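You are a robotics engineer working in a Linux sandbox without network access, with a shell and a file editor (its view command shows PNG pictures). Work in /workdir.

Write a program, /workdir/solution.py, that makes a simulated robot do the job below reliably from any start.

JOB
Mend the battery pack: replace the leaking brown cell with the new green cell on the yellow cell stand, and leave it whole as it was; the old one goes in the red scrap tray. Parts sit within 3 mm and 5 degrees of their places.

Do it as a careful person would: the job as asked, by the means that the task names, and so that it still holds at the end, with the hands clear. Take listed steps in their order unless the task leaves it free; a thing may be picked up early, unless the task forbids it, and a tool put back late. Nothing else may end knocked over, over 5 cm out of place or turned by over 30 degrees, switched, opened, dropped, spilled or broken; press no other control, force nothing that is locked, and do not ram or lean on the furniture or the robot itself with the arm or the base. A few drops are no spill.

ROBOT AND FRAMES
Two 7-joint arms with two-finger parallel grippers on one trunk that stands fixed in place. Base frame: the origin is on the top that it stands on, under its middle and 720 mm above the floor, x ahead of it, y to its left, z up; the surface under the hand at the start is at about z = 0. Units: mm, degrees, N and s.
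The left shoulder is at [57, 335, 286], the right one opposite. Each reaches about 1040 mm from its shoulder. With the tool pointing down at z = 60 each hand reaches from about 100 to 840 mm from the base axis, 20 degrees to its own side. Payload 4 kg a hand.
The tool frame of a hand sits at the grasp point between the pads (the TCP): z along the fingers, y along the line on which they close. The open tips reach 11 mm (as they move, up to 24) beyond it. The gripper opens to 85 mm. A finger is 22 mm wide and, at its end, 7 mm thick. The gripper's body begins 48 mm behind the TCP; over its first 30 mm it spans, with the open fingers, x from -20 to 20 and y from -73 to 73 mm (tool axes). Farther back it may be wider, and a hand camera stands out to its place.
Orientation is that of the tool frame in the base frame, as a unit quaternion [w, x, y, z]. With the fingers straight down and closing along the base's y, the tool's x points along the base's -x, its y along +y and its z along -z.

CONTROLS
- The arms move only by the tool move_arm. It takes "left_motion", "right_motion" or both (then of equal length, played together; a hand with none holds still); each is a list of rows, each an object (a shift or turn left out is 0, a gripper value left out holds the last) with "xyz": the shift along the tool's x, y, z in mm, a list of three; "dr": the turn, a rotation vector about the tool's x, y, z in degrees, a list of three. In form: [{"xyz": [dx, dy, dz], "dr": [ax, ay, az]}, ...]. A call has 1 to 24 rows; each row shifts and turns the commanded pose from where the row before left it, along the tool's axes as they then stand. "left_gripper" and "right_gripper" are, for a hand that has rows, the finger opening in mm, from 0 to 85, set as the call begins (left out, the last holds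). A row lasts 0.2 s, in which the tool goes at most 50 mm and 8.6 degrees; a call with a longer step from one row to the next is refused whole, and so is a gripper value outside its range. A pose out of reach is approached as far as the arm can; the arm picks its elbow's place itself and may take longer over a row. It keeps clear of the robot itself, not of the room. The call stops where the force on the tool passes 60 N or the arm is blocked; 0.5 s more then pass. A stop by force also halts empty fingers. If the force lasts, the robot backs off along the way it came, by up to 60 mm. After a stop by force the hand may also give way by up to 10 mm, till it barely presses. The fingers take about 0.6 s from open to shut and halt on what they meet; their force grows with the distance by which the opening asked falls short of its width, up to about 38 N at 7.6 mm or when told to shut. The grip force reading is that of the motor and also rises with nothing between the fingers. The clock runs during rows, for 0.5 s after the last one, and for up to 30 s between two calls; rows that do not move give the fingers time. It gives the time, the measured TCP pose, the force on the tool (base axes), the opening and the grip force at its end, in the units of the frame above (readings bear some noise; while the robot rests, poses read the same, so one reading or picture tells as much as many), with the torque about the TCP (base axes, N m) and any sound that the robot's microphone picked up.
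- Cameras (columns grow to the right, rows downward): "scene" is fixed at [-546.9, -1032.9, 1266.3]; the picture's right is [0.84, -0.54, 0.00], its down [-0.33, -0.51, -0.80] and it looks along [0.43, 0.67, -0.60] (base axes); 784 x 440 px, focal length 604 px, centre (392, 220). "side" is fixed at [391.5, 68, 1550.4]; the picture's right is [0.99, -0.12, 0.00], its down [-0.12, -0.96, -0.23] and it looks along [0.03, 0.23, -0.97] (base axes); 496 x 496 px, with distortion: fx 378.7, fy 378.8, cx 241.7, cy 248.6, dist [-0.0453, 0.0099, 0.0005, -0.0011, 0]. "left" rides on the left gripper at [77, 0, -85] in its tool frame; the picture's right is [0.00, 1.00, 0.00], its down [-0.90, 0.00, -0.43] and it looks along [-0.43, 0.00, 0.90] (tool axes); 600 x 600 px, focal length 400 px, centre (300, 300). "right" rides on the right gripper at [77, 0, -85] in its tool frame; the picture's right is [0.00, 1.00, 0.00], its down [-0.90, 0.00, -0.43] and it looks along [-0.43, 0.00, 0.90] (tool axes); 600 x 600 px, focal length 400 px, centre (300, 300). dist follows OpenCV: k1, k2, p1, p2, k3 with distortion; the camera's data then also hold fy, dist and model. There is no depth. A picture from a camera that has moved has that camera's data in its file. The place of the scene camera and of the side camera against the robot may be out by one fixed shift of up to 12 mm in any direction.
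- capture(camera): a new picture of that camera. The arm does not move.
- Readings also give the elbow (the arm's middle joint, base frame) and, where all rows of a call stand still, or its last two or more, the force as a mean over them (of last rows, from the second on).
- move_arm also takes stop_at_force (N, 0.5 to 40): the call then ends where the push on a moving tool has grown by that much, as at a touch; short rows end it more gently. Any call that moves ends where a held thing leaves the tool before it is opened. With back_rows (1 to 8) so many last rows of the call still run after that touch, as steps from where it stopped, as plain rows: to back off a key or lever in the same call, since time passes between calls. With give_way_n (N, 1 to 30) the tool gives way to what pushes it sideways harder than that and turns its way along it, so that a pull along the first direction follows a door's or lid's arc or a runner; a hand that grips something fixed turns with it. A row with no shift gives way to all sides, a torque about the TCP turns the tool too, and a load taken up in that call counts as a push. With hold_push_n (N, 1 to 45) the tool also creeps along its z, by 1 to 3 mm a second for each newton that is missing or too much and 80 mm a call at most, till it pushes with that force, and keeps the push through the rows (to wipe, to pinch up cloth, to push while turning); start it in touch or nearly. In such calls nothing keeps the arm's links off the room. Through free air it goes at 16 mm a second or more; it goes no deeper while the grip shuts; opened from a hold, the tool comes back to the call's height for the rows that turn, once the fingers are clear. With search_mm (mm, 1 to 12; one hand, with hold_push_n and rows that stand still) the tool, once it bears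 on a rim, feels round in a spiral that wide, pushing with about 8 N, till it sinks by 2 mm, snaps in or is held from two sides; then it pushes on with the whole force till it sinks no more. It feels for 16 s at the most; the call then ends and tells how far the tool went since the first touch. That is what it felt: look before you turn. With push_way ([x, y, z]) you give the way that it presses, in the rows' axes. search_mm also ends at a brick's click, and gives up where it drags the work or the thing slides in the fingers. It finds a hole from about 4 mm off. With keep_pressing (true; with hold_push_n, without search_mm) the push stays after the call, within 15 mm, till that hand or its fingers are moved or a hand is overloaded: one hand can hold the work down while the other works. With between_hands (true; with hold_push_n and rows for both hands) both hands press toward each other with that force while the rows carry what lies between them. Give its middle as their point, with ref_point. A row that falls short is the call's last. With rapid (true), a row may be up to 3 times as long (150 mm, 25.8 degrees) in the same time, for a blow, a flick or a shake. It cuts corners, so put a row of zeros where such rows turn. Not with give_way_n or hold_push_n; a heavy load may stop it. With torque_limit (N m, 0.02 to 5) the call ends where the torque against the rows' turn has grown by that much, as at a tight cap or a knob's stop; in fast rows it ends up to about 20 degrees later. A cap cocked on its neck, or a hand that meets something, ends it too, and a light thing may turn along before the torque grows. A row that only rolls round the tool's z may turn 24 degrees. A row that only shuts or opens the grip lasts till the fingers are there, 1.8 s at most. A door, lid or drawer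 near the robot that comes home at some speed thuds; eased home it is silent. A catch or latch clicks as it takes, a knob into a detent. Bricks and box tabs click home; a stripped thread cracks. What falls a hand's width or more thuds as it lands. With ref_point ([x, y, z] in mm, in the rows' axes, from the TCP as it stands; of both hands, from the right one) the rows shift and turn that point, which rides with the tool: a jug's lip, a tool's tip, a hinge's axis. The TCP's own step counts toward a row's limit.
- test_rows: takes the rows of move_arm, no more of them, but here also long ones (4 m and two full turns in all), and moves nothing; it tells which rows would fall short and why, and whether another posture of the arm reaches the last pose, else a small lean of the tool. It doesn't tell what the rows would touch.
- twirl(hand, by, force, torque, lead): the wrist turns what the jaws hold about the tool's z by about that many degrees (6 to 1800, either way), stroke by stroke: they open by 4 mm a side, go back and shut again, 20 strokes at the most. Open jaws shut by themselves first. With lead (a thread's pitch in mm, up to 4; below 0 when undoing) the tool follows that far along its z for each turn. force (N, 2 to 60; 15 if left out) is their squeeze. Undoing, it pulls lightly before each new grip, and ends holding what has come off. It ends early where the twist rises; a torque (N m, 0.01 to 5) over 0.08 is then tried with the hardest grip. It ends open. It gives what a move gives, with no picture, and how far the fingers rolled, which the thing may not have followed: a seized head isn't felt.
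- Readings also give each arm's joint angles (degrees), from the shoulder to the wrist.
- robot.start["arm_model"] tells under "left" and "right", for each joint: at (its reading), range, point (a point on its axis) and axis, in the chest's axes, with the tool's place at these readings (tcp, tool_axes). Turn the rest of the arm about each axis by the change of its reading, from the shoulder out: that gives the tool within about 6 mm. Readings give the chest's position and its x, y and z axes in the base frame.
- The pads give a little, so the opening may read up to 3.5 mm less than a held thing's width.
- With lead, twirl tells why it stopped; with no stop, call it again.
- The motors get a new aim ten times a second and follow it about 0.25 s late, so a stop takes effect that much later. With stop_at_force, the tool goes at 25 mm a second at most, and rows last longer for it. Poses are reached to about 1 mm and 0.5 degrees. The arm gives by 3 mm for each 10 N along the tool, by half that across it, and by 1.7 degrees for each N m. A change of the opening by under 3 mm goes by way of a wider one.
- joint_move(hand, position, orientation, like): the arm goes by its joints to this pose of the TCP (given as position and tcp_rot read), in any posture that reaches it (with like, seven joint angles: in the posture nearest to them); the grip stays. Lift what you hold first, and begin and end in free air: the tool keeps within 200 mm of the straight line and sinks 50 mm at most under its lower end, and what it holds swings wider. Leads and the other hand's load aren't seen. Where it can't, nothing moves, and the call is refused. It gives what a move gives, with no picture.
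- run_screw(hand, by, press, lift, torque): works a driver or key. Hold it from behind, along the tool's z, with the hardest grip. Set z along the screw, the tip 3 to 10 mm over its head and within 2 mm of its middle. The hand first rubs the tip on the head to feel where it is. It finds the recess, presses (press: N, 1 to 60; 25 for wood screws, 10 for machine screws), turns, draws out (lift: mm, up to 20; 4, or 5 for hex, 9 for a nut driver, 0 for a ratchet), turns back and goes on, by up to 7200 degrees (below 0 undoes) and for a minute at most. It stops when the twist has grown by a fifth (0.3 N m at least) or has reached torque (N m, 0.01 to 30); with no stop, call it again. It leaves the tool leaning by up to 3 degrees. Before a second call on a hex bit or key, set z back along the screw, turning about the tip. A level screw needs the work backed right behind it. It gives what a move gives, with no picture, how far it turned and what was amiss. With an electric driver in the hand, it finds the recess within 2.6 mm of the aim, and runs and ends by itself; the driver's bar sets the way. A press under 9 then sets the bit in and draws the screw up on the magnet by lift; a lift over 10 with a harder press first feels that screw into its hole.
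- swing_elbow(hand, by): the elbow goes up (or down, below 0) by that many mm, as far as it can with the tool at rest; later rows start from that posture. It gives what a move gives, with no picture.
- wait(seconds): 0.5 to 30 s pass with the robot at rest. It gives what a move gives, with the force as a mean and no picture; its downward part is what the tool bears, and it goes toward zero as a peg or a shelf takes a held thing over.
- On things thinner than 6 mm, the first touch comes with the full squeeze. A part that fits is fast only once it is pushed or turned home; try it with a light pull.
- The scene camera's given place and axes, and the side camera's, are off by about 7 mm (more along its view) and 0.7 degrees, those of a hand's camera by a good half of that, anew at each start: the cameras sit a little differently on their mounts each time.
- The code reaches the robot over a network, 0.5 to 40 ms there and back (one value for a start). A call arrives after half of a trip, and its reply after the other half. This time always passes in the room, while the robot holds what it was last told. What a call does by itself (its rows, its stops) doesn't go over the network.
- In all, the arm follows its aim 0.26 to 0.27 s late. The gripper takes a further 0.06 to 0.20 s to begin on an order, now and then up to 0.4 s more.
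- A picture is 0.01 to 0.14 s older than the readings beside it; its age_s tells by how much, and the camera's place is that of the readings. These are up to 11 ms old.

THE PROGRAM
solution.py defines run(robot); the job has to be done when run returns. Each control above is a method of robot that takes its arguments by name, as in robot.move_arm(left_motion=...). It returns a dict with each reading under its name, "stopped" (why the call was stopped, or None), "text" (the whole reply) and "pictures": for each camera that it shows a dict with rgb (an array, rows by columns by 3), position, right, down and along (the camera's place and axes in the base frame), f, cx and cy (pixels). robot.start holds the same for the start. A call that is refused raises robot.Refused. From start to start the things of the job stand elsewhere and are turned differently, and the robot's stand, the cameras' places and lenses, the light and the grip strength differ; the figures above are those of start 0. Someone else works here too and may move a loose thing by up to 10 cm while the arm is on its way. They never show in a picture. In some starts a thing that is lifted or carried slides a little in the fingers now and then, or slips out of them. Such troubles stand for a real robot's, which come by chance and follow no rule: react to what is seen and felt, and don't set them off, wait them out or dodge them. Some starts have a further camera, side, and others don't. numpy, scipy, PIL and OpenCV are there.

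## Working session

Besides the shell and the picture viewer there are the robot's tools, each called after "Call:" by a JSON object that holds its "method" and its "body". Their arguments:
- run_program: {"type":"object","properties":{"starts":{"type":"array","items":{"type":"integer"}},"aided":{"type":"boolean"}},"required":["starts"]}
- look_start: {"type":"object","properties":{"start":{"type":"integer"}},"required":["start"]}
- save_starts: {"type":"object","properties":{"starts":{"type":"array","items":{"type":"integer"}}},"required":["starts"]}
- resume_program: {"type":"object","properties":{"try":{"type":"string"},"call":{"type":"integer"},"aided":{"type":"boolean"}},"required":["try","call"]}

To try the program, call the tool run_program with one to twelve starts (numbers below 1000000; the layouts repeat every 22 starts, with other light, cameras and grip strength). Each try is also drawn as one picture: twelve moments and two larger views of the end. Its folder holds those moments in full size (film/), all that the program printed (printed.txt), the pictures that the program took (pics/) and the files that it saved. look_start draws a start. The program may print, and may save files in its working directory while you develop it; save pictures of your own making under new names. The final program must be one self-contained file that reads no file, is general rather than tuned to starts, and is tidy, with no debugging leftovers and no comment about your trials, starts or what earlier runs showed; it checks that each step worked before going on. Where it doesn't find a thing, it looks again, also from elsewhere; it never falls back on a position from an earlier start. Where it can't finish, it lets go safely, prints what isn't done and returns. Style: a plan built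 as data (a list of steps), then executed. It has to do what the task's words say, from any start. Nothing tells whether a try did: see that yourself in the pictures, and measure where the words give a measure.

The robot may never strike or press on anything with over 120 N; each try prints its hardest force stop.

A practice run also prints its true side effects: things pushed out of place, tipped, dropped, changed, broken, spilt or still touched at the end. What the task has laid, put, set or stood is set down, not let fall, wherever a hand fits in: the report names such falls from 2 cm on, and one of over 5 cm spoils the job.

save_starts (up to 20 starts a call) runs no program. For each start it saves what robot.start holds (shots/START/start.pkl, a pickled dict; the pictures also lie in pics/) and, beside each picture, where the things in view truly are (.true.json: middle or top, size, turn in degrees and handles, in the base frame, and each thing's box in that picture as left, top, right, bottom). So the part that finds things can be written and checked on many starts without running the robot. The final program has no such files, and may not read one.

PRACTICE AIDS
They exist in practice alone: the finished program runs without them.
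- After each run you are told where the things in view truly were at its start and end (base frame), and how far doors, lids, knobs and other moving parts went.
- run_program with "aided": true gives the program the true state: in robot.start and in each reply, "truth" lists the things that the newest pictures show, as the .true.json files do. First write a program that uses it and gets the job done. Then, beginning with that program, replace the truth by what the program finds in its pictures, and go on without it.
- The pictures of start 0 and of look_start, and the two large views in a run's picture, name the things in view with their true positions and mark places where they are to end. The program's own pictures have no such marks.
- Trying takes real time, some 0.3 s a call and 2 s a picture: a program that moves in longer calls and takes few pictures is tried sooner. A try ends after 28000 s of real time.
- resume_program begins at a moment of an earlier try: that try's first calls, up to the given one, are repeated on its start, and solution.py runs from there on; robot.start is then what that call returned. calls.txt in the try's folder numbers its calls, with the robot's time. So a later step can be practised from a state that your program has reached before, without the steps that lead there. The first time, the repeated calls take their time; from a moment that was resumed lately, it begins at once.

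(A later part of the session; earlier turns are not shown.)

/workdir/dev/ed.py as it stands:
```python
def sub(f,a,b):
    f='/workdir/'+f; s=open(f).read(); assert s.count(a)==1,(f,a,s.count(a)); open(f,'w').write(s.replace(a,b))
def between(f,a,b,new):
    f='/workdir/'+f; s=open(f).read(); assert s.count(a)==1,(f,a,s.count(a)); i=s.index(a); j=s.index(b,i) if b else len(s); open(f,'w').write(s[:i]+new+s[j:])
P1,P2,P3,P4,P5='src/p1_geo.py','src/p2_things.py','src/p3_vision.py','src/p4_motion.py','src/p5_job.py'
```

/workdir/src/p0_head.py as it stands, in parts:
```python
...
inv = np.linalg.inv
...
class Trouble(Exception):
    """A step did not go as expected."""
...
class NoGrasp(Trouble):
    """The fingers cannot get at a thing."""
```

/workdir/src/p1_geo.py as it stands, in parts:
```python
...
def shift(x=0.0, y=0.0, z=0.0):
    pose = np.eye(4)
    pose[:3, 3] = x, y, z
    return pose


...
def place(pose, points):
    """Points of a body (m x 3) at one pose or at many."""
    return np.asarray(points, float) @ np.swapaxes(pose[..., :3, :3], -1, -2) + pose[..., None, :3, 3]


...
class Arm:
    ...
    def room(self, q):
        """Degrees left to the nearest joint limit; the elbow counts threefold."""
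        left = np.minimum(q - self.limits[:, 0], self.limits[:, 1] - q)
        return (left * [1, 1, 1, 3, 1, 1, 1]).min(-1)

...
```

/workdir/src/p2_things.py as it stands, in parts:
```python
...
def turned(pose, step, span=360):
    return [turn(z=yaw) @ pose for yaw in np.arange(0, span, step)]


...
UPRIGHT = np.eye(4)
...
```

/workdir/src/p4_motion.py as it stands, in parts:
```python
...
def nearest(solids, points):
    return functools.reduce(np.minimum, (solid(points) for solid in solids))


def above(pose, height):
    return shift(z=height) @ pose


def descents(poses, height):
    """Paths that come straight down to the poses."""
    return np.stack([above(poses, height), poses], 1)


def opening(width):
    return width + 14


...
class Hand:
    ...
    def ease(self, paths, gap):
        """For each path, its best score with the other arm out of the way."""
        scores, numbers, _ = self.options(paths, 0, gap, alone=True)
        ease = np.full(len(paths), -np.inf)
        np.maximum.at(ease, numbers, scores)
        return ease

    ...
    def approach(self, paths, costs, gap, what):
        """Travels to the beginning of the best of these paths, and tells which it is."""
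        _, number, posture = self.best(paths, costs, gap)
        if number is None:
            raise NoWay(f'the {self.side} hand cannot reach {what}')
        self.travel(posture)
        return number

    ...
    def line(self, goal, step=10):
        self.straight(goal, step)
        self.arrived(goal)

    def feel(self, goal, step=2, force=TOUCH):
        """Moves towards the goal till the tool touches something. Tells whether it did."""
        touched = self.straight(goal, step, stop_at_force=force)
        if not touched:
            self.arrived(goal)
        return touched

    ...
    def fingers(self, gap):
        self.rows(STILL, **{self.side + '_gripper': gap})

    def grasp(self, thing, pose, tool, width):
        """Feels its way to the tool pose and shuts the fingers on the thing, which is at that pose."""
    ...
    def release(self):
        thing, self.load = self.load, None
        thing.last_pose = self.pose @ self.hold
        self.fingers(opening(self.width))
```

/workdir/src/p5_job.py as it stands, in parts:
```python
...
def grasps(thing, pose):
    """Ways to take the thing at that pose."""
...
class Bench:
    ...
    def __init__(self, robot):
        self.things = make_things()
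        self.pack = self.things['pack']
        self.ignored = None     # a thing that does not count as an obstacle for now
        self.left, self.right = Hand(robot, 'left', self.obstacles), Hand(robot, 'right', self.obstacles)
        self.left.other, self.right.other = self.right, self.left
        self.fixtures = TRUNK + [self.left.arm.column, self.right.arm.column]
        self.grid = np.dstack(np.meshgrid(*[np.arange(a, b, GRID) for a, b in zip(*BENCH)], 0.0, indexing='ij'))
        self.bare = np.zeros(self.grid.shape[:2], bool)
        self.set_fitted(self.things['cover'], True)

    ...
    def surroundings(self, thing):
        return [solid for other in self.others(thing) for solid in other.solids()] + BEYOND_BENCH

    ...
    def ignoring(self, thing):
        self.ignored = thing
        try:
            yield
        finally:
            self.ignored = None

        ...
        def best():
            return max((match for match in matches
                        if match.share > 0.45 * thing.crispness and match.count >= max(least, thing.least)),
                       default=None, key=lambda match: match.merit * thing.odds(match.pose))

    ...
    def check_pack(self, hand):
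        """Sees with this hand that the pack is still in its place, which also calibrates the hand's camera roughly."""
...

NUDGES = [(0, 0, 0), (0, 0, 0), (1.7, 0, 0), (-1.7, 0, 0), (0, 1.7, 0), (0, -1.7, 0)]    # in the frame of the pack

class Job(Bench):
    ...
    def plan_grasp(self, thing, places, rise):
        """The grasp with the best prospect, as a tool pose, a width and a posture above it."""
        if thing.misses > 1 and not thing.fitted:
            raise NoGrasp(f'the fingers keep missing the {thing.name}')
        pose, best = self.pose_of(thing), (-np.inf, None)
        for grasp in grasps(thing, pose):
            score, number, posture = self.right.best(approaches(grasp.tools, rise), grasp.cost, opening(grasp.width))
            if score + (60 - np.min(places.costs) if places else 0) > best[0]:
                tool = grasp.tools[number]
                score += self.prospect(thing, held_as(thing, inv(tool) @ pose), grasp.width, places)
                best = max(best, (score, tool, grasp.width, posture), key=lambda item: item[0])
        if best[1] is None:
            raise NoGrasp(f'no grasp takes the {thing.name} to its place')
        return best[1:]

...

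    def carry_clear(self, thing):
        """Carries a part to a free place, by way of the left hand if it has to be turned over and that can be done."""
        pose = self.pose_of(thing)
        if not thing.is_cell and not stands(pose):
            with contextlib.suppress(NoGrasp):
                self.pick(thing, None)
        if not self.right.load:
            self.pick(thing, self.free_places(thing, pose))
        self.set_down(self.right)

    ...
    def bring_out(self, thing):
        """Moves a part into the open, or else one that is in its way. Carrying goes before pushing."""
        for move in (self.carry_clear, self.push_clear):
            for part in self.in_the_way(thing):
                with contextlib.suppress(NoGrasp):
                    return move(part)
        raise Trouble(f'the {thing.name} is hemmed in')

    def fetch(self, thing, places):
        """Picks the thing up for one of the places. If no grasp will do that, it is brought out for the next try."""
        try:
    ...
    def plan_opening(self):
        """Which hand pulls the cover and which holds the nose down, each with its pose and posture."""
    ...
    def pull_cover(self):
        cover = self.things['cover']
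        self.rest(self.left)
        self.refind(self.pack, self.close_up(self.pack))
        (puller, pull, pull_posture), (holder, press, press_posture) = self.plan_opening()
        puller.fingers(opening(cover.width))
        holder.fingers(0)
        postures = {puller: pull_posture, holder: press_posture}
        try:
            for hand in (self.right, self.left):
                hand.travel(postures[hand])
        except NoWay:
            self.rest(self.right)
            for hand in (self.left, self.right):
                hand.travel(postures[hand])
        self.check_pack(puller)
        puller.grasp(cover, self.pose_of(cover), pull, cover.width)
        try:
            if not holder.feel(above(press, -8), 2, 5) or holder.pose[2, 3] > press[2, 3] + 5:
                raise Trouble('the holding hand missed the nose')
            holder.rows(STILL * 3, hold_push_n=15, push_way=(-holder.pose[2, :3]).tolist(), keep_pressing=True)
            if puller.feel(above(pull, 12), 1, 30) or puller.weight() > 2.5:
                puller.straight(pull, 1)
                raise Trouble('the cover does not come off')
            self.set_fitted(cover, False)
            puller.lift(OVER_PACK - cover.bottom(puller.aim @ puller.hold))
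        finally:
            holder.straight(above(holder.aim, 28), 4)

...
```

```bash
cd /workdir && grep -l "hemmed in\|cannot both" runs/0[34-5]*/printed.txt | while read f; do echo $f $(grep -h "hemmed in\|cannot both" $f | sort | uniq -c); done; python3 - <<'E'
import sys; sys.path.insert(0,'dev')
from ed import *
sub(P5,'''    def carry_clear(self, thing):''','''    def draw_pack_out(self):
        """Draws the pack a little way from the robot to give the hands more room. This is done once at most."""
        pack, cover, hand = self.pack, self.things['cover'], self.right
        points = place(pack.pose, pack.points(12))
        shifts = [pose @ shift(PACK_LEEWAY) @ inv(pose) for pose in turned(UPRIGHT, 30)]
        shifts = [by for by in shifts if nearest(self.surroundings(pack), place(by, points)).min() > 5]
        if self.pack_drawn or not shifts:
            raise NoGrasp('the pack is hemmed in')
        by = max(shifts, key=lambda by: nearest(self.fixtures, place(by, points)).min())
        ways = grasps(cover, pack.pose @ (cover.seat if cover.fitted else shift(z=-15)))
        paths = descents(np.array([grasp.tools[0] for grasp in ways]), 75)
        gap, costs = opening(cover.width), np.array([grasp.cost for grasp in ways])
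        with self.ignoring(pack):
            costs -= hand.ease(by @ paths, gap)
        hand.fingers(gap)
        poised, tool = paths[hand.approach(paths, costs, gap, 'the pack')]
        self.check_pack(hand)
        hand.grasp(pack, pack.pose, tool, cover.width)
        self.pack_drawn = True
        try:
            hand.feel(by @ tool, 2, 10)
        finally:
            if hand.load:
                hand.release()
        pack.pose = pack.last_pose
        hand.line(above(hand.aim, poised[2, 3] - tool[2, 3]))

    def carry_clear(self, thing):''')
sub(P5,'''                    return move(part)
        raise Trouble(f'the {thing.name} is hemmed in')
''','''                    return move(part)
        if not thing.fitted:
            raise Trouble(f'the {thing.name} is hemmed in')
        return self.draw_pack_out()
''')
sub(P5,'''        if best[1] is None:
            raise Trouble('the hands cannot both get at the pack')
''','''        if best[1] is None:
            raise NoGrasp('the hands cannot both get at the pack')
''')
sub(P5,'''        (puller, pull, pull_posture), (holder, press, press_posture) = self.plan_opening()
''','''        try:
            (puller, pull, pull_posture), (holder, press, press_posture) = self.plan_opening()
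        except NoGrasp:
            self.draw_pack_out()
            raise
''')
sub(P5,'''        self.ignored = None     # a thing that does not count as an obstacle for now
''','''        self.ignored = None     # a thing that does not count as an obstacle for now
        self.pack_drawn = False
''')
sub(P5,'''NUDGES = [''','''PACK_LEEWAY = 38
NUDGES = [''')
E
python3 dev/rlay.py 113 171 | cut -c1-600
```

```text
runs/038_start1136/printed.txt 7 fit the new cell: the new cell is hemmed in
runs/045_start2235/printed.txt 5 put the leaking cell in the scrap tray: the old cell is hemmed in
runs/045_start2271/printed.txt 6 put the leaking cell in the scrap tray: the old cell is hemmed in
L 113 pack 99,51/-68 tray 60,-170/-90 stand 180,-125/0 leaflet 258,220/-3 new 207,50/103  | 3 cpu22 sim315 c154 p39 m224 hold44 l^cover:0 v365,-125l0t0h107 r^board:0 v140,175l0t0h114 r^pack:0 v132,70l0t0h0 !!put the leaking cell in the scrap tray: no grasp takes the old cell to its place r^old:25 v36,-198l37t62h117 r^new:0 v141,49l0t0h110 r^board:24 v132,70l24t0h110 r^cover:12 v132,70l12t0h119 r^cover:0 v132,70l0t0h0
L 171 pack 103,176/-136 tray 60,-170/-90 stand 220,-150/72 leaflet 296,156/-7 new 164,-130/-37  | 17 cpu22 sim302 c152 p40 m241 r^pack:0 v136,195l0t0h0 !!take the cover off: the hands cannot both get at the pack hold32 l^cover:36 v165,75l36t0h98 r^board:0 v165,-25l0t0h122 r^old:13 v36,-198l49t62h110 r^new:13 v120,179l13t0h110 r^board:0 v136,195l0t0h110 r^cover:0 v136,195l0t0h110 r^cover:0 v136,195l0t0h0
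```

```bash
cd /workdir && ls && ls dev dev/old src && cat dev/build.sh && wc -l src/* && ls runs | tail -5
```

```text
__pycache__
dev
pics
runs
shots
solution.py
src
start0
dev:
a.txt
b.txt
bias.py
build.sh
cov.pkl
dbg.py
dims.py
drop.py
e1.py
e10.py
e2.py
e3.py
e4.py
e5.py
e6.py
e7.py
e8.py
e9.py
ed.py
evalcell.py
evalold.py
f1.txt
f2.txt
fa.txt
fake.py
fb.txt
geo.py
hold.py
hs.py
idx.pkl
idx.py
instand.py
kin0.py
lib0.py
looks.py
m.png
m0.png
m1.png
m2.png
m58.pkl
mc.py
mc2.py
mcplot.py
mkdrop.py
mont.py
montage.py
mounts.pkl
old
one.py
p58.pkl
pics.py
po.py
rdrop.py
rlay.py
rnd.py
rt.py
s58.py
sm.py
srch.py
sum.py
t.py
t0.py
tr.py
v.py
w.py
x1.py
x2.py
x3.py
x4.py
x5.py
x6.py

dev/old:
solution_043.py
solution_047.py
src1
src10
src11
src2
src3
src4
src5
src6
src7
src8
src9

src:
p0_head.py
p1_geo.py
p2_things.py
p3_vision.py
p4_motion.py
p5_job.py
#!/bin/bash
# build.sh [extra dev files]
cd /workdir; cat src/p0_head.py src/p1_geo.py src/p2_things.py src/p3_vision.py src/p4_motion.py src/p5_job.py "$@" > solution.py
    33 src/p0_head.py
   213 src/p1_geo.py
   201 src/p2_things.py
   260 src/p3_vision.py
   420 src/p4_motion.py
  1014 src/p5_job.py
  2141 total
056_start2311
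056_start2313
056_start2317
056_start2319
056_start2320
```

```bash
cd /workdir && cat dev/dbg.py && cat dev/instand.py && cat dev/rdrop.py
```

```text
# ======== development only
import pickle, builtins, sys, traceback, resource
np.set_printoptions(precision=1, suppress=True, linewidth=200)
_LOG = open('log.txt', 'w')
def print(*a):
    builtins.print(*a, file=_LOG, flush=True)
    e = sys.exc_info()[1]
    if e is not None and not isinstance(e, Trouble) and type(e).__name__ != 'Refused': builtins.print('CRASH', traceback.format_exc(), file=_LOG, flush=True); builtins.print('CRASH', traceback.format_exc()[-600:])
    if not str(a[0]).startswith((' ', '==')): builtins.print(*a)
_N = {'pack': 'battery pack case', 'cover': 'pack cover', 'board': 'blue contact board', 'tray': 'red scrap tray',
      'stand': 'yellow cell stand', 'leaflet': 'leaflet', 'new cell': 'green cell', 'old cell': 'brown'}
_C = {'pack': (17.5, 0, 39), 'cover': (0, 0, 31), 'board': (0, 0, 7), 'tray': (0, 0, 3), 'stand': (0, 0, 10),
      'leaflet': (24, 0, 162.5), 'new cell': (0, 0, 32.5), 'old cell': (0, 0, 32.5)}
_S = dict(n=0, truth=None, t=0, calls=0)
def _ps(T): return np.r_[T[:3, 3], turn_of(T)]
def _err(thing, pose):
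    c = place(pose, [_C[thing.name]])[0]; tilt = np.degrees(np.arccos(np.clip(pose[2, 2], -1, 1)))
    ts = [t for t in _S['truth'] or [] if _N[thing.name] in t['name'] and ('centre' in t or 'top' in t)]
    if not ts: return f'{c} yaw {yaw_of(pose):.1f} tilt {tilt:.1f}'
    t = min(ts, key=lambda t: norm(np.array(t.get('centre', t.get('top'))) - c))
    return f"{c} err {c - t.get('centre', t.get('top'))} yaw {yaw_of(pose):.1f}/{t.get('yaw')} tilt {tilt:.1f}/{t.get('tilt')}"
class _Spy:
    def __init__(s, robot): s.robot = robot
    def __getattr__(s, k): return getattr(s.robot, k)
    def capture(s, camera):
        r = s.robot.capture(camera=camera); _S['truth'] = r.get('truth'); _S['n'] += 1; _S['calls'] += 1; job = _S['job']; h = getattr(job, camera)
        for t in r.get('truth') or []:
            if t['name'] == 'battery pack case':
                now = np.r_[t['centre'][:2], t.get('yaw', 0)]
                if 'pk' in _S and np.abs(now - _S['pk']).max() > 2.5: print(f"  #{_S['n']} TRUEPACK moved", _S['pk'], now)
                _S['pk'] = now
        pickle.dump(dict(picture=r['pictures'][camera], tool=h.pose, mount=h.mount, gap=h.gap, truth=r.get('truth'), side=camera, load=h.load and h.load.name, hold=h.hold,
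                         calibrated=h.calibrated, poses={k: t.pose for k, t in job.things.items()}, last={k: t.last_pose for k, t in job.things.items()},
                         fitted={k: t.fitted for k, t in job.things.items()}, seat=job.things['old cell'].seat, time=_S['t']), open(f"look_{_S['n']:02d}.pkl", 'wb'))
        return r
_look = Hand.look
def look(self):
    h0 = self.hold; view = _look(self)
    if self.load:
        v = View(dict(self.picture, rgb=view.rgb), self.pose, self.mount, self.gap); m = fit([v], self.load.patches, self.pose @ self.hold, self.pose, IN_FINGERS)
        print(f"  #{_S['n']} held {self.load.name} {m.share:.2f} n{m.count} d", _ps(self.hold @ inv(h0)), _err(self.load, self.pose @ self.hold))
    return view
Hand.look = look
_search = Bench.search
def search(self, thing, view, least=0):
    m = _search(self, thing, view, least)
    print(f"  #{_S['n']} {thing.name}", f'{m.share:.2f} n{m.count} ' + _err(thing, m.pose) if m else 'NOT SEEN'); return m
Bench.search = search
_hop = Hand.hop
def hop(self, q):
    q0 = self.q; ok = _hop(self, q)
    if not ok: print('   REFUSED', q0, q, self.arm.forward(q[None])[0][0][:3, 3], np.min(self.clearance(np.linspace(q0, q, 10), self.gap, True), 1))
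    return ok
Hand.hop = hop
_call = Hand.note
def call(self, reply):
    _S['calls'] += 1
    try: _call(self, reply)
    finally:
        L = self.reply; _S['t'] = L['time']
        extra = [l[:130] for l in L['text'].split('\n') if l.startswith(('heard', 'out of', 'warn')) or 'reach' in l]
        if L['stopped'] or extra:
            print(f"   t{L['time']:.0f} c{_S['calls']} {self.side} {self.pose[:3, 3]} F{self.force} gap {self.gap}", ('touch' if 'as was asked' in L['stopped'] else L['stopped'][:200]) if L['stopped'] else '', *extra)
Hand.note = call
_grasp = Hand.grasp
def grasp(self, thing, *a):
    _grasp(self, thing, *a); print(f'   grasp {self.side} {thing.name} gap {self.gap} tcp {self.pose[:3, 3]} lean {np.degrees(np.arccos(min(1, -self.pose[2, 2]))):.0f} F{self.force}')
Hand.grasp = grasp
_lis = Job.lower_into_seat
def lis(self, thing, seat):
    print(f'   seat {(seat @ inv(self.right.hold))[:3, 3]}'); _lis(self, thing, seat)
Job.lower_into_seat = lis
_w = Hand.weight
def weight(self):
    w = _w(self); print('   weight', w); return w
Hand.weight = weight
_init = Bench.__init__
def init(self, robot): _S['job'] = self; _init(self, _Spy(robot))
Bench.__init__ = init
def _wrap(title, step):
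    def f(job, *a):
        print(f"== {title} t{_S['t']:.0f} c{_S['calls']} mem{resource.getrusage(0).ru_maxrss // 1000}"); ms = [h.mount for h in (job.left, job.right)]; step(job, *a)
        for m, h in zip(ms, (job.left, job.right)):
            if h.mount is not m: print('  mount', h.side, _ps(inv(m) @ h.mount).round(2).tolist(), _err(job.pack, job.pack.pose))
    return f
PLAN = [(t, _wrap(t, s), *a) for t, s, *a in PLAN]

# puts the new cell into the stand first, then starts afresh
_run = run
def _into(job):
    cell, stand = job.things['new cell'], job.things['stand']
    t = [t for t in _S['truth'] + job.right.robot.start['truth'] if t['name'] == 'yellow cell stand']
    at = t[0]['centre'][:2] if t else (180, -125)
    places = Places(np.array([flat(*at, yaw, 4) for yaw in range(0, 360, 45)]))
    if not job.right.load:
        job.set_upright(cell)
        job.pick(cell, places)
    job.put(job.right, places)
def run(robot):
    job = Job(robot)
    for step in PLAN[:4]: attempt(job, *step)
    if not attempt(job, 'RIG', _into, tries=4): return
    print('   placed', job.right.pose[:3, 3])
    for hand, at in ((job.right, (450, -90, 330)), (job.left, (410, 200, 350))):
        poses = np.array([shift(*at) @ hung(180)]); hand.approach(poses[:, None], 0, hand.gap, 'start')
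    reply = job.left.reply
    old = Bench.__init__
    def again(self, robot):
        old(self, robot)
        for hand in (self.left, self.right): hand.read(reply); hand.aim = hand.pose
    Bench.__init__ = again
    print('== AFRESH')
    _run(robot)

# random forced drops
import random
_D = dict(cfg=[], carries={}, hops=0)
_NAMES = ['cover', 'cover', 'cover', 'board', 'board', 'new cell', 'new cell', 'old cell']
_init2 = Bench.__init__
def init2(self, robot):
    rnd = random.Random(str(robot.start['left_position'] + robot.start['right_position']))
    for name in sorted(set(rnd.sample(_NAMES, 2))):
        _D['cfg'].append((name, 1 if 'cell' in name else rnd.choice((1, 2)), rnd.choice((0, 1, 1, 1, 2, 2)), round(rnd.gauss(0, 12)), round(rnd.gauss(0, 10)), 0))
    print('  drops', _D['cfg']); _init2(self, robot)
Bench.__init__ = init2
def _maybe(hand):
    if not hand.load: return
    for c in _D['cfg']:
        name, nth, hop, rx, ry, dz = c
        if name == hand.load.name and nth == _D['carries'].get(name) and hop <= _D['hops']:
            _D['cfg'].remove(c); R = hand.robot.robot; s = hand.side
            if dz: R.move_arm(**{s + '_motion': [{'xyz': (hand.pose[2, :3] * dz / 6).tolist()}] * 6})
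            n = int(np.hypot(rx, ry) / 6) + 1
            R.move_arm(**{s + '_motion': [{'dr': [rx / n, ry / n, 0]}] * n})
            R.move_arm(**{s + '_motion': [{'xyz': [0, 0, 0]}] * 5, s + '_gripper': 85})
            R.move_arm(**{s + '_motion': [{'dr': [-rx / n, -ry / n, 0]}] * n})
            if dz < 0: R.move_arm(**{s + '_motion': [{'xyz': (-hand.pose[2, :3] * dz / 6).tolist()}] * 6})
            print('  DROPPED', c, (hand.pose @ hand.hold)[:3, 3])
            hand.note(R.move_arm(**{s + '_motion': [{'xyz': [0, 0, 0]}], s + '_gripper': 0}))
_lift2 = Hand.lift
def lift2(self, height):
    _D['carries'][self.load.name] = _D['carries'].get(self.load.name, 0) + 1; _D['hops'] = 0
    _lift2(self, height); _maybe(self)
Hand.lift = lift2
_hop2 = Hand.hop
def hop2(self, q):
    ok = _hop2(self, q)
    if self.load: _D['hops'] += 1; _maybe(self)
    return ok
Hand.hop = hop2
```

```bash
cd /workdir && sed -n 1,520p src/p5_job.py
```

```text
# ---------------------------------------------------------------- grasps and places

HOVER = 45
OVER_PACK = 92
WITHIN_REACH = (240, -80, 0)
MEETING_POINTS = lattice((220, -240, 150), (340, 120, 220), 120)


def hung(yaw, lean=0.0, roll=0.0):
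    """Fingers down, the camera towards the yaw; the hand leans that way by lean, and to its left by roll."""
    return turn(z=yaw + 180) @ turn(y=-lean) @ turn(x=roll) @ FINGERS_DOWN


def pinch(lean, floor, middle):
    """A leaning tool whose finger tips stay above floor, and whose pads cross the z axis at the height middle."""
    tips = floor + 11 * abs(np.sin(np.radians(lean)))
    return shift(z=middle) @ hung(0, lean) @ shift(z=(middle - tips) / np.cos(np.radians(lean)) - 24)


def approaches(tools, distance):
    """Paths that come down to the tool poses as steeply as the plane between the fingers allows."""
    across = tools[:, :3, 1]
    back, paths = (0, 0, 1) - across * across[:, 2:], np.stack([tools, tools], 1)
    paths[:, 0, :3, 3] += distance * back / norm(back, axis=1, keepdims=True)
    return paths


def stands(pose):
    return bool(pose[2, 2] > 0.5)


@dataclass
class Grasp:
    cost: float
    width: float
    tools: np.ndarray   # poses of the tool, which all hold the thing alike


def grasps(thing, pose):
    """Ways to take the thing at that pose."""
    if not stands(pose):
        return list(grasps_of_fallen(thing, pose))
    if thing.name == 'cover':
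        spots = [(abs(x) / 5, x, 0) for x in (0, -20, 20, -36, 36)]
        if not thing.fitted:
            spots = [(abs(x) / 2.5 + 3 * z, x, z) for x in (0, -20, 20, -36, 36, -60, 60) for z in (0, 8)]
        ways = [(cost + abs(lean) / 5, 42, [flat(x, 0, yaw, z) @ pinch(lean, 33, 48)])
                for yaw in (0, 180) for lean in (0, -12, 12, -24, 24, -36) for cost, x, z in spots]
    elif thing.name == 'board':
        ways = [(abs(lean) / 2 + cost, width, [turn(z=yaw + spun) @ pinch(lean, 3.5, 10)])
                for cost, width, yaw in ((0, 16, 0), (30, 26, 90)) for spun in (0, 180) for lean in (0, -12, 12, 24)]
    else:
        ways = [(abs(lean) / 5, 18, turned(pinch(lean, 39 - abs(lean) / 6, 55), 180 if thing.fitted else 20))
                for lean in (0, -13, 13, -25, 25)]    # leaning more, the pads would catch the next cell too
    return [Grasp(cost, width, pose @ np.array(tools)) for cost, width, tools in ways]


def grasps_of_fallen(thing, pose):
    for cost, point, line, width, depth in thing.grips:
        line = pose[:3, :3] @ line
        if abs(line[2]) < 0.75:
            for yaw, lean in itertools.product((0, 180), (0, -20, 20, -35, 35, -45, 45, -55, 55)):
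                tool = frame_at(place(pose, [point])[0], line) @ turn(z=yaw) @ pinch(lean, -depth, 0)
                yield Grasp(cost + abs(lean) / 8, width, tool[None] @ shift(z=24 - tip_reach(width)))


def takeovers(thing, hold, width):
    """Poses, from the tool that holds the thing, in which the other tool can take it by its top; with costs."""
    giver, taker = hand_spheres(opening(width)), hand_spheres(opening(thing.width))
    for grasp in grasps(thing, UPRIGHT):
        for tool in hold @ grasp.tools:
            centres = place(np.array([tool, tool @ shift(z=-HOVER)]), taker[:, :3])
            room = (balls(giver[:, :3], giver[:, 3])(centres) - taker[:, 3]).min()
            if room > 4 and tool[2, 2] > -0.58 and grasp.width == thing.width:
                yield tool, grasp.cost + max(15 - room, 0) + 30 * max(-tool[2, 2], 0)


def nose_presses(pack):
    """Poses of a shut hand whose tips just touch the nose of the pack, with their costs."""
    poses, costs = [], []
    for yaw, lean, roll in itertools.product(range(-80, 81, 20), (20, 32, 44, 56), range(0, 360, 30)):
        tool = hung(yaw, lean) @ turn(z=roll)
        corners = place(tool, lattice((-11, -7, 24), (11, 7, 24)))
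        lowest = corners[corners[:, 2] < corners[:, 2].min() + 1].mean(0)
        poses.append(pack.pose @ NOSE_TOP @ shift(*-lowest) @ tool)
        costs.append(lean ** 2 / 200 + abs(yaw) / 20)
    return np.array(poses), np.array(costs)


def clear_shifts(thing, surroundings):
    """Level shifts that bring the thing into the open without running into anything, each with its cost."""
    points, ends = place(thing.pose, thing.points(12)), place(thing.pose, thing.ends)
    heading = np.degrees(np.arctan2(*(ends[1] - ends[0])[1::-1]))
    lengths = np.arange(0, 201, 4)
    for slant in range(0, 360, 30):
        shifts = lengths[:, None] * turn(z=heading + slant)[:3, 0]
        rooms = np.array([solid(points + shifts[:, None]).min(1) for solid in surroundings])
        clear = np.cumprod((rooms > rooms[:, :1].clip(None, 0) - 1.4).all(0)) > 0
        costs = (45 - rooms.min(0)).clip(0) + lengths / 10 + norm(points.mean(0) + shifts - WITHIN_REACH, axis=1) / 8
        for shortest, longest in ((24, 70), (70, 130), (130, 200)):
            able = np.flatnonzero(clear & (lengths >= shortest) & (lengths <= longest))
            if len(able):
                yield shifts[able[costs[able].argmin()]], costs[able].min() + 15 * (slant % 90 > 0)


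def pushes(thing, by):
    """Paths of a shut hand that give the thing this shift, each with its cost."""
    middle, way, spheres = thing.middle(thing.pose), by / norm(by), hand_spheres(0)
    for yaw, lean, roll in itertools.product(range(0, 360, 45), (0, -20, 20, -40), (0, -20, 20)):
        tools = np.tile(hung(np.degrees(np.arctan2(way[1], way[0])) + yaw, lean, roll), (40, 1, 1))
        tips = place(tools[0], lattice((-11, -7, 24), (11, 7, 24)))
        tools[:, :3, 3] = (*middle[:2] - tips.mean(0)[:2], max(middle[2] - 12, 3) - tips[:, 2].min())
        tools[:, :3, 3] -= np.arange(160, 0, -4)[:, None] * way
        room = (nearest(thing.solids(), place(tools, spheres[:, :3])) - spheres[:, 3]).min(1)
        start = tools[max((room < 3).argmax() - 1, 0)]
        line = [shift(*(by + 5 * way) * share) @ start for share in np.linspace(0, 1, 4)]
        yield [above(line[0], HOVER), *line, above(line[-1], HOVER)], 10 * (yaw % 90 > 0)


@dataclass
class Places:
    """Poses to one of which a thing is to go, what each costs, and from how high it is lowered."""
    poses: np.ndarray
    costs: np.ndarray = 0.0
    rise: float = HOVER

    def paths(self, hold):
        return descents(self.poses @ inv(hold), self.rise)


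def tray_places(tray):
    """Places for a cell on the floor of the tray, the flatter the cheaper."""
    poses, costs = [], []
    for yaw, x, side in itertools.product((0, 20, 40, 140, 160, 180, 200, 220, 320, 340), (0, -9, 9), (0, 180)):
        spot = tray.pose @ flat(x, 0, yaw, TRAY_FLOOR)
        for tilt in (90, 80, 70, 62):
            poses.append(spot @ shift(x=-CELL_LENGTH / 2) @ turn(y=tilt) @ shift(x=-9) @ turn(z=side))
            costs.append((90 - tilt) / 3 + abs(x) / 4 + 6 * abs(np.sin(np.radians(yaw))))
        poses.append(spot @ turn(z=side / 2))
        costs.append(50 + abs(x) / 4)
    return Places(np.array(poses), np.array(costs))


def seat_places(pack, thing):
    poses = [pack.pose @ thing.seat @ turn(z=yaw) for yaw in ((0, 180) if thing.is_cell else (0,))]
    return Places(np.array(poses), rise=OVER_PACK - thing.seat[2, 3])


# ---------------------------------------------------------------- the bench

BEYOND_BENCH = [box(UPRIGHT, (-500, -900, 0), (900, -500, 70)), box(UPRIGHT, (-500, -900, 0), (900, -590, 200)),
                box(UPRIGHT, (-500, 500, 0), (900, 900, 200)), box(UPRIGHT, (-900, -900, 0), (-180, 900, 900))]
ANY_THING = box(UPRIGHT, (*BENCH[0], 0), (*BENCH[1], 110))
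ANY_LEAFLET = box(UPRIGHT, (280, -250, 0), (600, 470, 280))
LOOKOUTS = [    # x, y, yaw
    (190, 70, 180), (220, -160, 180), (230, 190, 90), (130, -60, 100), (330, -220, 0), (250, -400, 0), (560, -300, 0)]
CALIBRATION_VIEWS = [   # distance, yaw against the line from the shoulder, offset in the picture
    (260, 90, -0.3), (260, 90, 0.3), (190, 15, 0), (240, -60, 0.3), (240, -60, -0.3)]
RESTS = {'left': (380, 640, 400), 'right': (380, -430, 380)}
ON_TABLE = np.array([20, 20, 0, 0, 0, 20.0])
NEAR_TABLE = np.array([20, 20, 3, 0, 0, 20.0])
PERCHED = np.array([20, 20, 20, 15, 15, 15.0])
ON_PACK = np.array([5, 5, 3, 2, 2, 5.0])
IN_SEAT = np.array([1, 1, 1, 0, 0, 0.0])
MOUNT_SLACK = np.array([3, 3, 5, 0.3, 0.3, 0.3])
LOOSE_PARTS = ('cover', 'board', 'new cell')
GRID = 5


class Bench:
    """The two hands and what is known of the things before them."""

    def __init__(self, robot):
        self.things = make_things()
        self.pack = self.things['pack']
        self.ignored = None     # a thing that does not count as an obstacle for now
        self.pack_drawn = False
        self.left, self.right = Hand(robot, 'left', self.obstacles), Hand(robot, 'right', self.obstacles)
        self.left.other, self.right.other = self.right, self.left
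        self.fixtures = TRUNK + [self.left.arm.column, self.right.arm.column]
        self.grid = np.dstack(np.meshgrid(*[np.arange(a, b, GRID) for a, b in zip(*BENCH)], 0.0, indexing='ij'))
        self.bare = np.zeros(self.grid.shape[:2], bool)
        self.set_fitted(self.things['cover'], True)

    def set_fitted(self, thing, fitted):
        thing.fitted, thing.pose = fitted, None
        dress(self.pack, self.things['cover'], self.things['board'])

    def pose_of(self, thing):
        return self.pack.pose @ thing.seat if thing.fitted else thing.pose

    def has_seat(self, thing):
        return thing.seat is not None and self.pack.pose is not None

    def holder_of(self, thing):
        return next((hand for hand in (self.left, self.right) if hand.load is thing), None)

    def lost(self):
        return [thing for thing in self.things.values()
                if thing.pose is None and not thing.fitted and not self.holder_of(thing)]

    def others(self, thing):
        """All other things whose places are known."""
        return [other for other in self.things.values() if other is not thing and other.pose is not None]

    def surroundings(self, thing):
        return [solid for other in self.others(thing) for solid in other.solids()] + BEYOND_BENCH

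    def obstacles(self):
        """The things that are known, and all the room that a lost one may take up."""
        unknown = {ANY_LEAFLET if thing.name == 'leaflet' else ANY_THING for thing in self.lost()}
        return self.surroundings(self.ignored) + list(unknown)

    @contextlib.contextmanager
    def ignoring(self, thing):
        self.ignored = thing
        try:
            yield
        finally:
            self.ignored = None

    def rest(self, hand):
        if norm(hand.pose[:3, 3] - RESTS[hand.side]) > 20:
            poses = np.array([shift(*RESTS[hand.side]) @ hung(yaw) for yaw in range(0, 360, 30)])
            hand.approach(poses[:, None], 0, hand.gap, 'its resting place')

    # ---- finding things

    @staticmethod
    def match(thing, view, pose):
        """The thing on the table near that pose; a camera that is not calibrated may see it too high or too low."""
        match = fit([view], thing.patches, pose, shift(*pose[:3, 3]), ON_TABLE if view.calibrated else NEAR_TABLE)
        match.pose[2, 3] = pose[2, 3]
        return match

    def matches_on_pack(self, thing, view):
        """The part in its seat, or caught above it."""
        if not self.has_seat(thing) or (thing.is_cell and self.things['old cell'].fitted):
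            return []
        seat = self.pack.pose @ thing.seat
        if thing.is_cell:
            return [fit([view], patches[-1:], seat, seat, IN_SEAT, reaches=(8, 4, 3)) for patches in thing.looks]
        caught = [fit([view], thing.patches, pose, pose, ON_PACK) for pose in (above(seat, z) for z in (0, 10, 25, 40))]
        return [fit([view], thing.patches, seat, seat, IN_SEAT, reaches=(8, 4, 3)), *caught]

    def matches_in_stand(self, thing, view):
        """The new cell in the socket of the stand, which hides its foot."""
        stand = self.things.get('stand')
        if thing.name != 'new cell' or stand is None or stand.pose is None:
            return []
        seat = stand.pose @ IN_STAND
        patches = [(colour, points.clip((-99, -99, HIDDEN_IN_STAND))) for colour, points in thing.patches]
        return [fit([view], patches, seat, seat, IN_SEAT * (3, 3, 0, 0, 0, 0))]

    @staticmethod
    def matches_perched(thing, view, usable):
        """A part that has come to rest on something, at any height and tilt. Its outline says little about its roll."""
        def fits(poses):
            return [fit([view], thing.patches, pose, shift(*thing.middle(pose)), PERCHED, reaches=(24, 16, 8, 4, 3))
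                    for pose in poses]

        matches = fits(view.guesses(thing, usable, perched=True))
        for _ in range(2 if matches and not thing.is_cell else 0):
            pose, middle = max(matches, key=lambda match: match.merit).pose, shift(*thing.middle(UPRIGHT))
            matches += fits(pose @ middle @ turn(x=roll) @ inv(middle) for roll in range(0, 360, 30))
        return [match for match in matches
                if match.share > (0.7 if thing.is_cell else 0.55) and thing.is_perched(match.pose)]

    @staticmethod
    def matches_in_depth(thing, view):
        """A part that lies near where it was last seen, at the height and tilt on which both pictures agree."""
        for twin in thing.twins(thing.pose):
            pose = fit([view, thing.view], thing.patches, twin, shift(*twin[:3, 3]), PERCHED / 4).pose
            match = fit([view], thing.patches, pose, pose, 0, reaches=(3,))
            if match.share > 0.55 and thing.bottom(pose) > -4:
                yield match

    def usable(self, thing, view):
        """The pixels in which to look for the thing: the bench, but for the trunk and other things of its colour."""
        colour = thing.colours[0]
        alike = [place(other.pose, other.points(20)) for other in self.others(thing) if colour in other.colours]
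        bench = view.paint([lattice((*BENCH[0], 0), (*BENCH[1], 0), 30)])
        return view.free & bench & ~view.paint(alike + TRUNK_PIECES * (colour == 'dark'))

    def search(self, thing, view, least=0):
        """The best match of the thing, where it should be or else elsewhere, that has at least so many points."""
        def best():
            return max((match for match in matches
                        if match.share > 0.45 * thing.crispness and match.count >= max(least, thing.least)),
                       default=None, key=lambda match: match.merit * thing.odds(match.pose))

        def settled():
            return best() and best().share > 0.8 * thing.crispness

        believed = thing.pose if thing.width else thing.last_pose
        matches = [] if believed is None else [self.match(thing, view, believed)]
        matches += [match for match in self.matches_on_pack(thing, view) + self.matches_in_stand(thing, view)
                    if match.share > 0.6]
        if not settled():
            usable = self.usable(thing, view)
            matches += [self.match(thing, view, pose) for pose in view.guesses(thing, usable)]
            if thing.width and view.calibrated and not settled():
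                matches += self.matches_perched(thing, view, usable)
                if believed is not None and thing.view not in (None, view):
                    matches += self.matches_in_depth(thing, view)
        return best()

    def sight(self, thing, view, least=0):
        """Brings what is known of the thing up to date. Tells whether the picture shows it."""
        match = self.search(thing, view, least)
        if match:
            thing.pose, thing.last_pose, thing.view = match.pose, match.pose, view
            if self.has_seat(thing) and thing.offset(match.pose, self.pack.pose @ thing.seat) < 6:
                self.set_fitted(thing, True)
        return bool(match)

    def refind(self, thing, view):
        if not self.sight(thing, view, 30):
            thing.pose = None
            raise Trouble(f'the {thing.name} is not where it was')

    def views_of(self, point, distance, yaw, aside=0.0, leans=(0, -12, -25)):
        """Tool poses that show the point in the upper half of the picture, with their costs."""
        poses, costs = [], []
        for swivel, lean, roll, more in itertools.product((0, -20, 20, -45, 45), leans, (0, -15, 15), (1, 1.25)):
            tool = hung(yaw + swivel, lean, roll)
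            seen = place(tool @ self.right.mount, [np.multiply((aside, -0.15, 1), distance * more)])[0]
            poses.append(shift(*(point - seen)) @ tool)
            costs.append(abs(swivel) / 5 + abs(lean + 12) / 6 + abs(roll) / 3 + (more - 1) * 30)
        return np.array(poses), np.array(costs)

    def close_up(self, thing, distance=190, yaw=None, aside=0.0):
        points = place(thing.pose, thing.points(20))
        yaw = yaw_of(self.right.pose) if yaw is None else yaw
        return self.right.look_at(points, *self.views_of(points.mean(0), distance, yaw, aside))

    def overview(self, x, y, yaw, distance):
        poses, costs = self.views_of((x, y, 0), distance, yaw)
        view = self.right.look_at(lattice((x - 100, y - 100, 0), (x + 100, y + 100, 0), 50), poses, costs)
        self.bare |= view.read(view.maps['table'] * view.free, view.project(self.grid)) > 0.5
        return view

    def lookouts(self):
        """Pictures in which to look for lost things: of the places where they last were, then of the whole bench."""
        for thing in self.lost():
            if thing.last_pose is not None:
                yield self.overview(*thing.last_pose[:2, 3], yaw_of(self.right.pose), 350)
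        for (swivel, distance), (x, y, yaw) in itertools.product(((0, 500), (-70, 380)), LOOKOUTS):
            with contextlib.suppress(NoWay):
                yield self.overview(x, y, yaw + swivel, distance)

    def survey(self, least=2):
        """Finds all that is lost, with at least so many pictures."""
        self.rest(self.left)
        for count, view in enumerate(self.lookouts(), 1):
            for thing in self.lost():
                self.sight(thing, view)
            if count >= least and not self.lost():
                return
        if [thing.name for thing in self.lost()] != ['stand']:
            raise Trouble('not found: ' + ', '.join(thing.name for thing in self.lost()))
        del self.things['stand']

    def calibrate(self):
        """Finds how the right camera sits on its hand, from pictures of the pack taken all round."""
        pack, hand, views, seen = self.pack, self.right, [], []
        bearing = np.degrees(np.arctan2(*(pack.pose[:2, 3] - hand.arm.shoulder[:2])[::-1]))
        for distance, yaw, aside in CALIBRATION_VIEWS:
            views.append(self.close_up(pack, distance, bearing + yaw, aside))
            self.refind(pack, views[-1])
            seen.append(pack.pose[:3, 3])
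            if norm(seen[-1] - np.mean(seen, 0)) > 30:
                raise Trouble('the pack has been moved')
        mean = shift(*(np.mean(seen, 0) - seen[-1])) @ pack.pose
        match = fit(views, pack.patches, mean, mean, ON_TABLE, MOUNT_SLACK, (32, 20, 12, 6, 4, 3))
        if match.share < 0.7:
            raise Trouble('the pictures of the pack do not agree')
        pack.pose = pack.last_pose = match.pose
        hand.mount, hand.calibrated = hand.mount @ match.mount, True
        for thing in self.things.values():
            if thing.view and thing is not pack:
                thing.view.pose, thing.view.calibrated = thing.view.tool @ hand.mount, True
                self.sight(thing, thing.view)

    def check_pack(self, hand):
        """Sees with this hand that the pack is still in its place, which also calibrates the hand's camera roughly."""
        pack, view = self.pack, hand.look()
        seen = self.search(pack, view)
        if not seen or max(np.divide(apart(seen.pose, pack.pose), (5 if hand.calibrated else 15, 4))) > 1:
            pack.pose = None
            raise Trouble('the pack is not where it was')
        if not hand.calibrated:
            view.pose = shift(*(pack.pose - seen.pose)[:3, 3]) @ view.pose
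            fit([view], pack.patches, pack.pose, pack.pose, 0, MOUNT_SLACK * (1, 1, 1, 0.2, 0.2, 0.2), (24, 12, 6, 3))
            hand.mount, hand.calibrated = inv(view.tool) @ view.pose, True

    def inspect(self, name):
        """Sees from close by how a loose part lies, and which way its top faces."""
        thing, hand = self.things[name], self.right

        def facing(cameras):
            """How squarely the cameras face the top, and the underside."""
            poses = np.array([thing.pose, thing.pose @ thing.flip])
            sights = cameras[..., None, :3, 3] - place(poses, thing.mark).mean(1)
            return (sights * poses[:, :3, 2]).sum(-1) / norm(sights, axis=-1)

        def hidden(cameras):
            """What share of the thing lies behind other things."""
            points = place(thing.pose, thing.points(70))
            sights = cameras[:, None, :3, 3] - points
            lines = points + np.arange(12, 150, 12)[:, None, None, None] * sights / norm(sights, axis=-1, keepdims=True)
            return (nearest(self.surroundings(thing) + self.fixtures, lines) < 0).any(0).mean(1)

        for _ in range(2):
            points = place(thing.pose, thing.points(20))
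            distance = 190 if thing.is_cell else 230
            choices = [self.views_of(points.mean(0), distance, yaw, leans=(-12, 10, 25)) for yaw in range(0, 360, 90)]
            poses, costs = (np.concatenate(column) for column in zip(*choices))
            costs += 200 * (0.5 - facing(poses @ hand.mount).max(1)).clip(0) + 200 * hidden(poses @ hand.mount)
            view = hand.look_at(points, poses, costs)
            self.refind(thing, view)
            if thing.fitted:
                return
            if facing(view.pose).max() > 0.3:
                pose = self.match(thing, view, thing.pose @ (UPRIGHT, thing.flip)[facing(view.pose).argmax()]).pose
                if view.share_of('not ' + thing.colours[0], place(pose, thing.mark)) < 0.5:
                    pose = self.match(thing, view, pose @ thing.flip).pose
                thing.pose = thing.last_pose = pose
                return

    def check_seat(self, thing):
        """Sees that the part is in its seat. If it is not, it counts as loose or as lost from now on."""
        view = self.close_up(self.pack, 210)
        self.set_fitted(thing, True)
        self.sight(self.pack, view)
        self.set_fitted(thing, False)
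        self.sight(thing, view)
        if not thing.fitted:
            raise Trouble(f'the {thing.name} is not in its seat')

    def greenness(self):
        """Looks into the open pack. Tells for each well how much more green than brown the rim of its cell is."""
        view = self.close_up(self.pack, 190, yaw_of(self.pack.pose) + 180)
        self.refind(self.pack, view)
        rims = [place(self.pack.pose @ well, drum(8.4, 64.5)) for well in WELLS]
        return np.array([view.share_of('green', rim) - view.share_of('brown', rim) for rim in rims])

    def spot_old_cell(self):
        greenness = self.greenness()
        if np.sort(greenness)[0] > np.sort(greenness)[1] - 0.3:
            raise Trouble('no single cell looks brown')
        self.things['old cell'].seat = self.things['new cell'].seat = WELLS[greenness.argmin()]

    def check_cells(self):
        if self.greenness().min() < 0.2:
            raise Trouble('a well holds no green cell')

    def rate_spots(self, thing, poses, near):
        """For each pose of the thing, the room of bare table round it, and a cost: roomy and near ones are cheap."""
        points = place(poses, thing.points(25))
        around = cv2.distanceTransform(np.pad(self.bare, 1).astype(np.uint8), cv2.DIST_L2, 5)[1:-1, 1:-1] * GRID
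        cells = ((points[..., :2] - BENCH[0]) / GRID).round().astype(int).clip(0, np.array(around.shape) - 1)
        room = np.minimum(around[cells[..., 0], cells[..., 1]], nearest(self.obstacles() + self.fixtures, points))
        costs = (min(70, 30 + points[..., 2].max()) - room.min(1)).clip(0) / 2
        costs += 4 * exposure(poses[:, :3, 3]) + norm(poses[:, :2, 3] - near[:2, 3], axis=1) / 25
        for other in self.others(thing):
            if other.name in LOOSE_PARTS and not stands(other.pose):
                costs += (200 - nearest(other.solids(), points).min(1)).clip(0) / 2
        return room.min(1), costs

    def free_places(self, thing, near):
        """Places on bare table from which the right hand can take the thing again.

        A part that cannot be stood up at once may be laid where a leaning hand can get at it.
        """
        spots = self.grid[::5, ::5][(self.bare & (self.grid[..., 0] < 400))[::5, ::5]]
        ways, found = [(UPRIGHT, 0, 0)], []
        if thing.is_cell or not stands(near):
            ways.append((thing.laid(near), 45, 80))
        for rest, lean, extra in ways:
            poses = np.array([shift(*spot) @ pose for spot in spots for pose in turned(rest, 30)])
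            room, costs = self.rate_spots(thing, poses, near)
            cheapest = np.array([number for number in np.argsort(costs) if room[number] > 20][:240], int)
            tools = np.concatenate([grasp.tools for grasp in grasps(thing, rest)])
            tools = [tool for tool in tools if abs(np.degrees(np.arcsin(-tool[0, 2])) - lean) < 1
                     and abs(tool[1, 1]) > 0.999 and (lean or norm(tool[:2, 3]) < 1)]
            ease = np.full(len(cheapest), -np.inf)
            for tool in tools:
                paths = descents(poses[cheapest] @ inv(rest) @ tool, HOVER)
                ease = np.maximum(ease, self.right.ease(paths, opening(thing.width)))
            found += [(poses[number], extra + costs[number] + (60 - score) / 2)
                      for number, score in zip(cheapest, ease) if np.isfinite(score)]
        if not found:
            raise Trouble(f'there is no free place for the {thing.name}')
        return Places(*(np.array(column) for column in zip(*found)))


# ---------------------------------------------------------------- the job

PACK_LEEWAY = 38
NUDGES = [(0, 0, 0), (0, 0, 0), (1.7, 0, 0), (-1.7, 0, 0), (0, 1.7, 0), (0, -1.7, 0)]    # in the frame of the pack


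class Job(Bench):
    """The steps. Each goes by the state that it finds, so it can be tried again after any trouble."""

    def prospect(self, thing, hold, width, places):
        """How well the thing, held so, goes to the best of the places; without places, into the left hand."""
        if places is None:
            return -min((cost for _, cost in takeovers(thing, hold, width)), default=np.inf)
        return max(self.right.options(places.paths(hold), places.costs, opening(width))[0], default=-np.inf)

    def plan_grasp(self, thing, places, rise):
        """The grasp with the best prospect, as a tool pose, a width and a posture above it."""
        if thing.misses > 1 and not thing.fitted:
            raise NoGrasp(f'the fingers keep missing the {thing.name}')
        pose, best = self.pose_of(thing), (-np.inf, None)
        for grasp in grasps(thing, pose):
```

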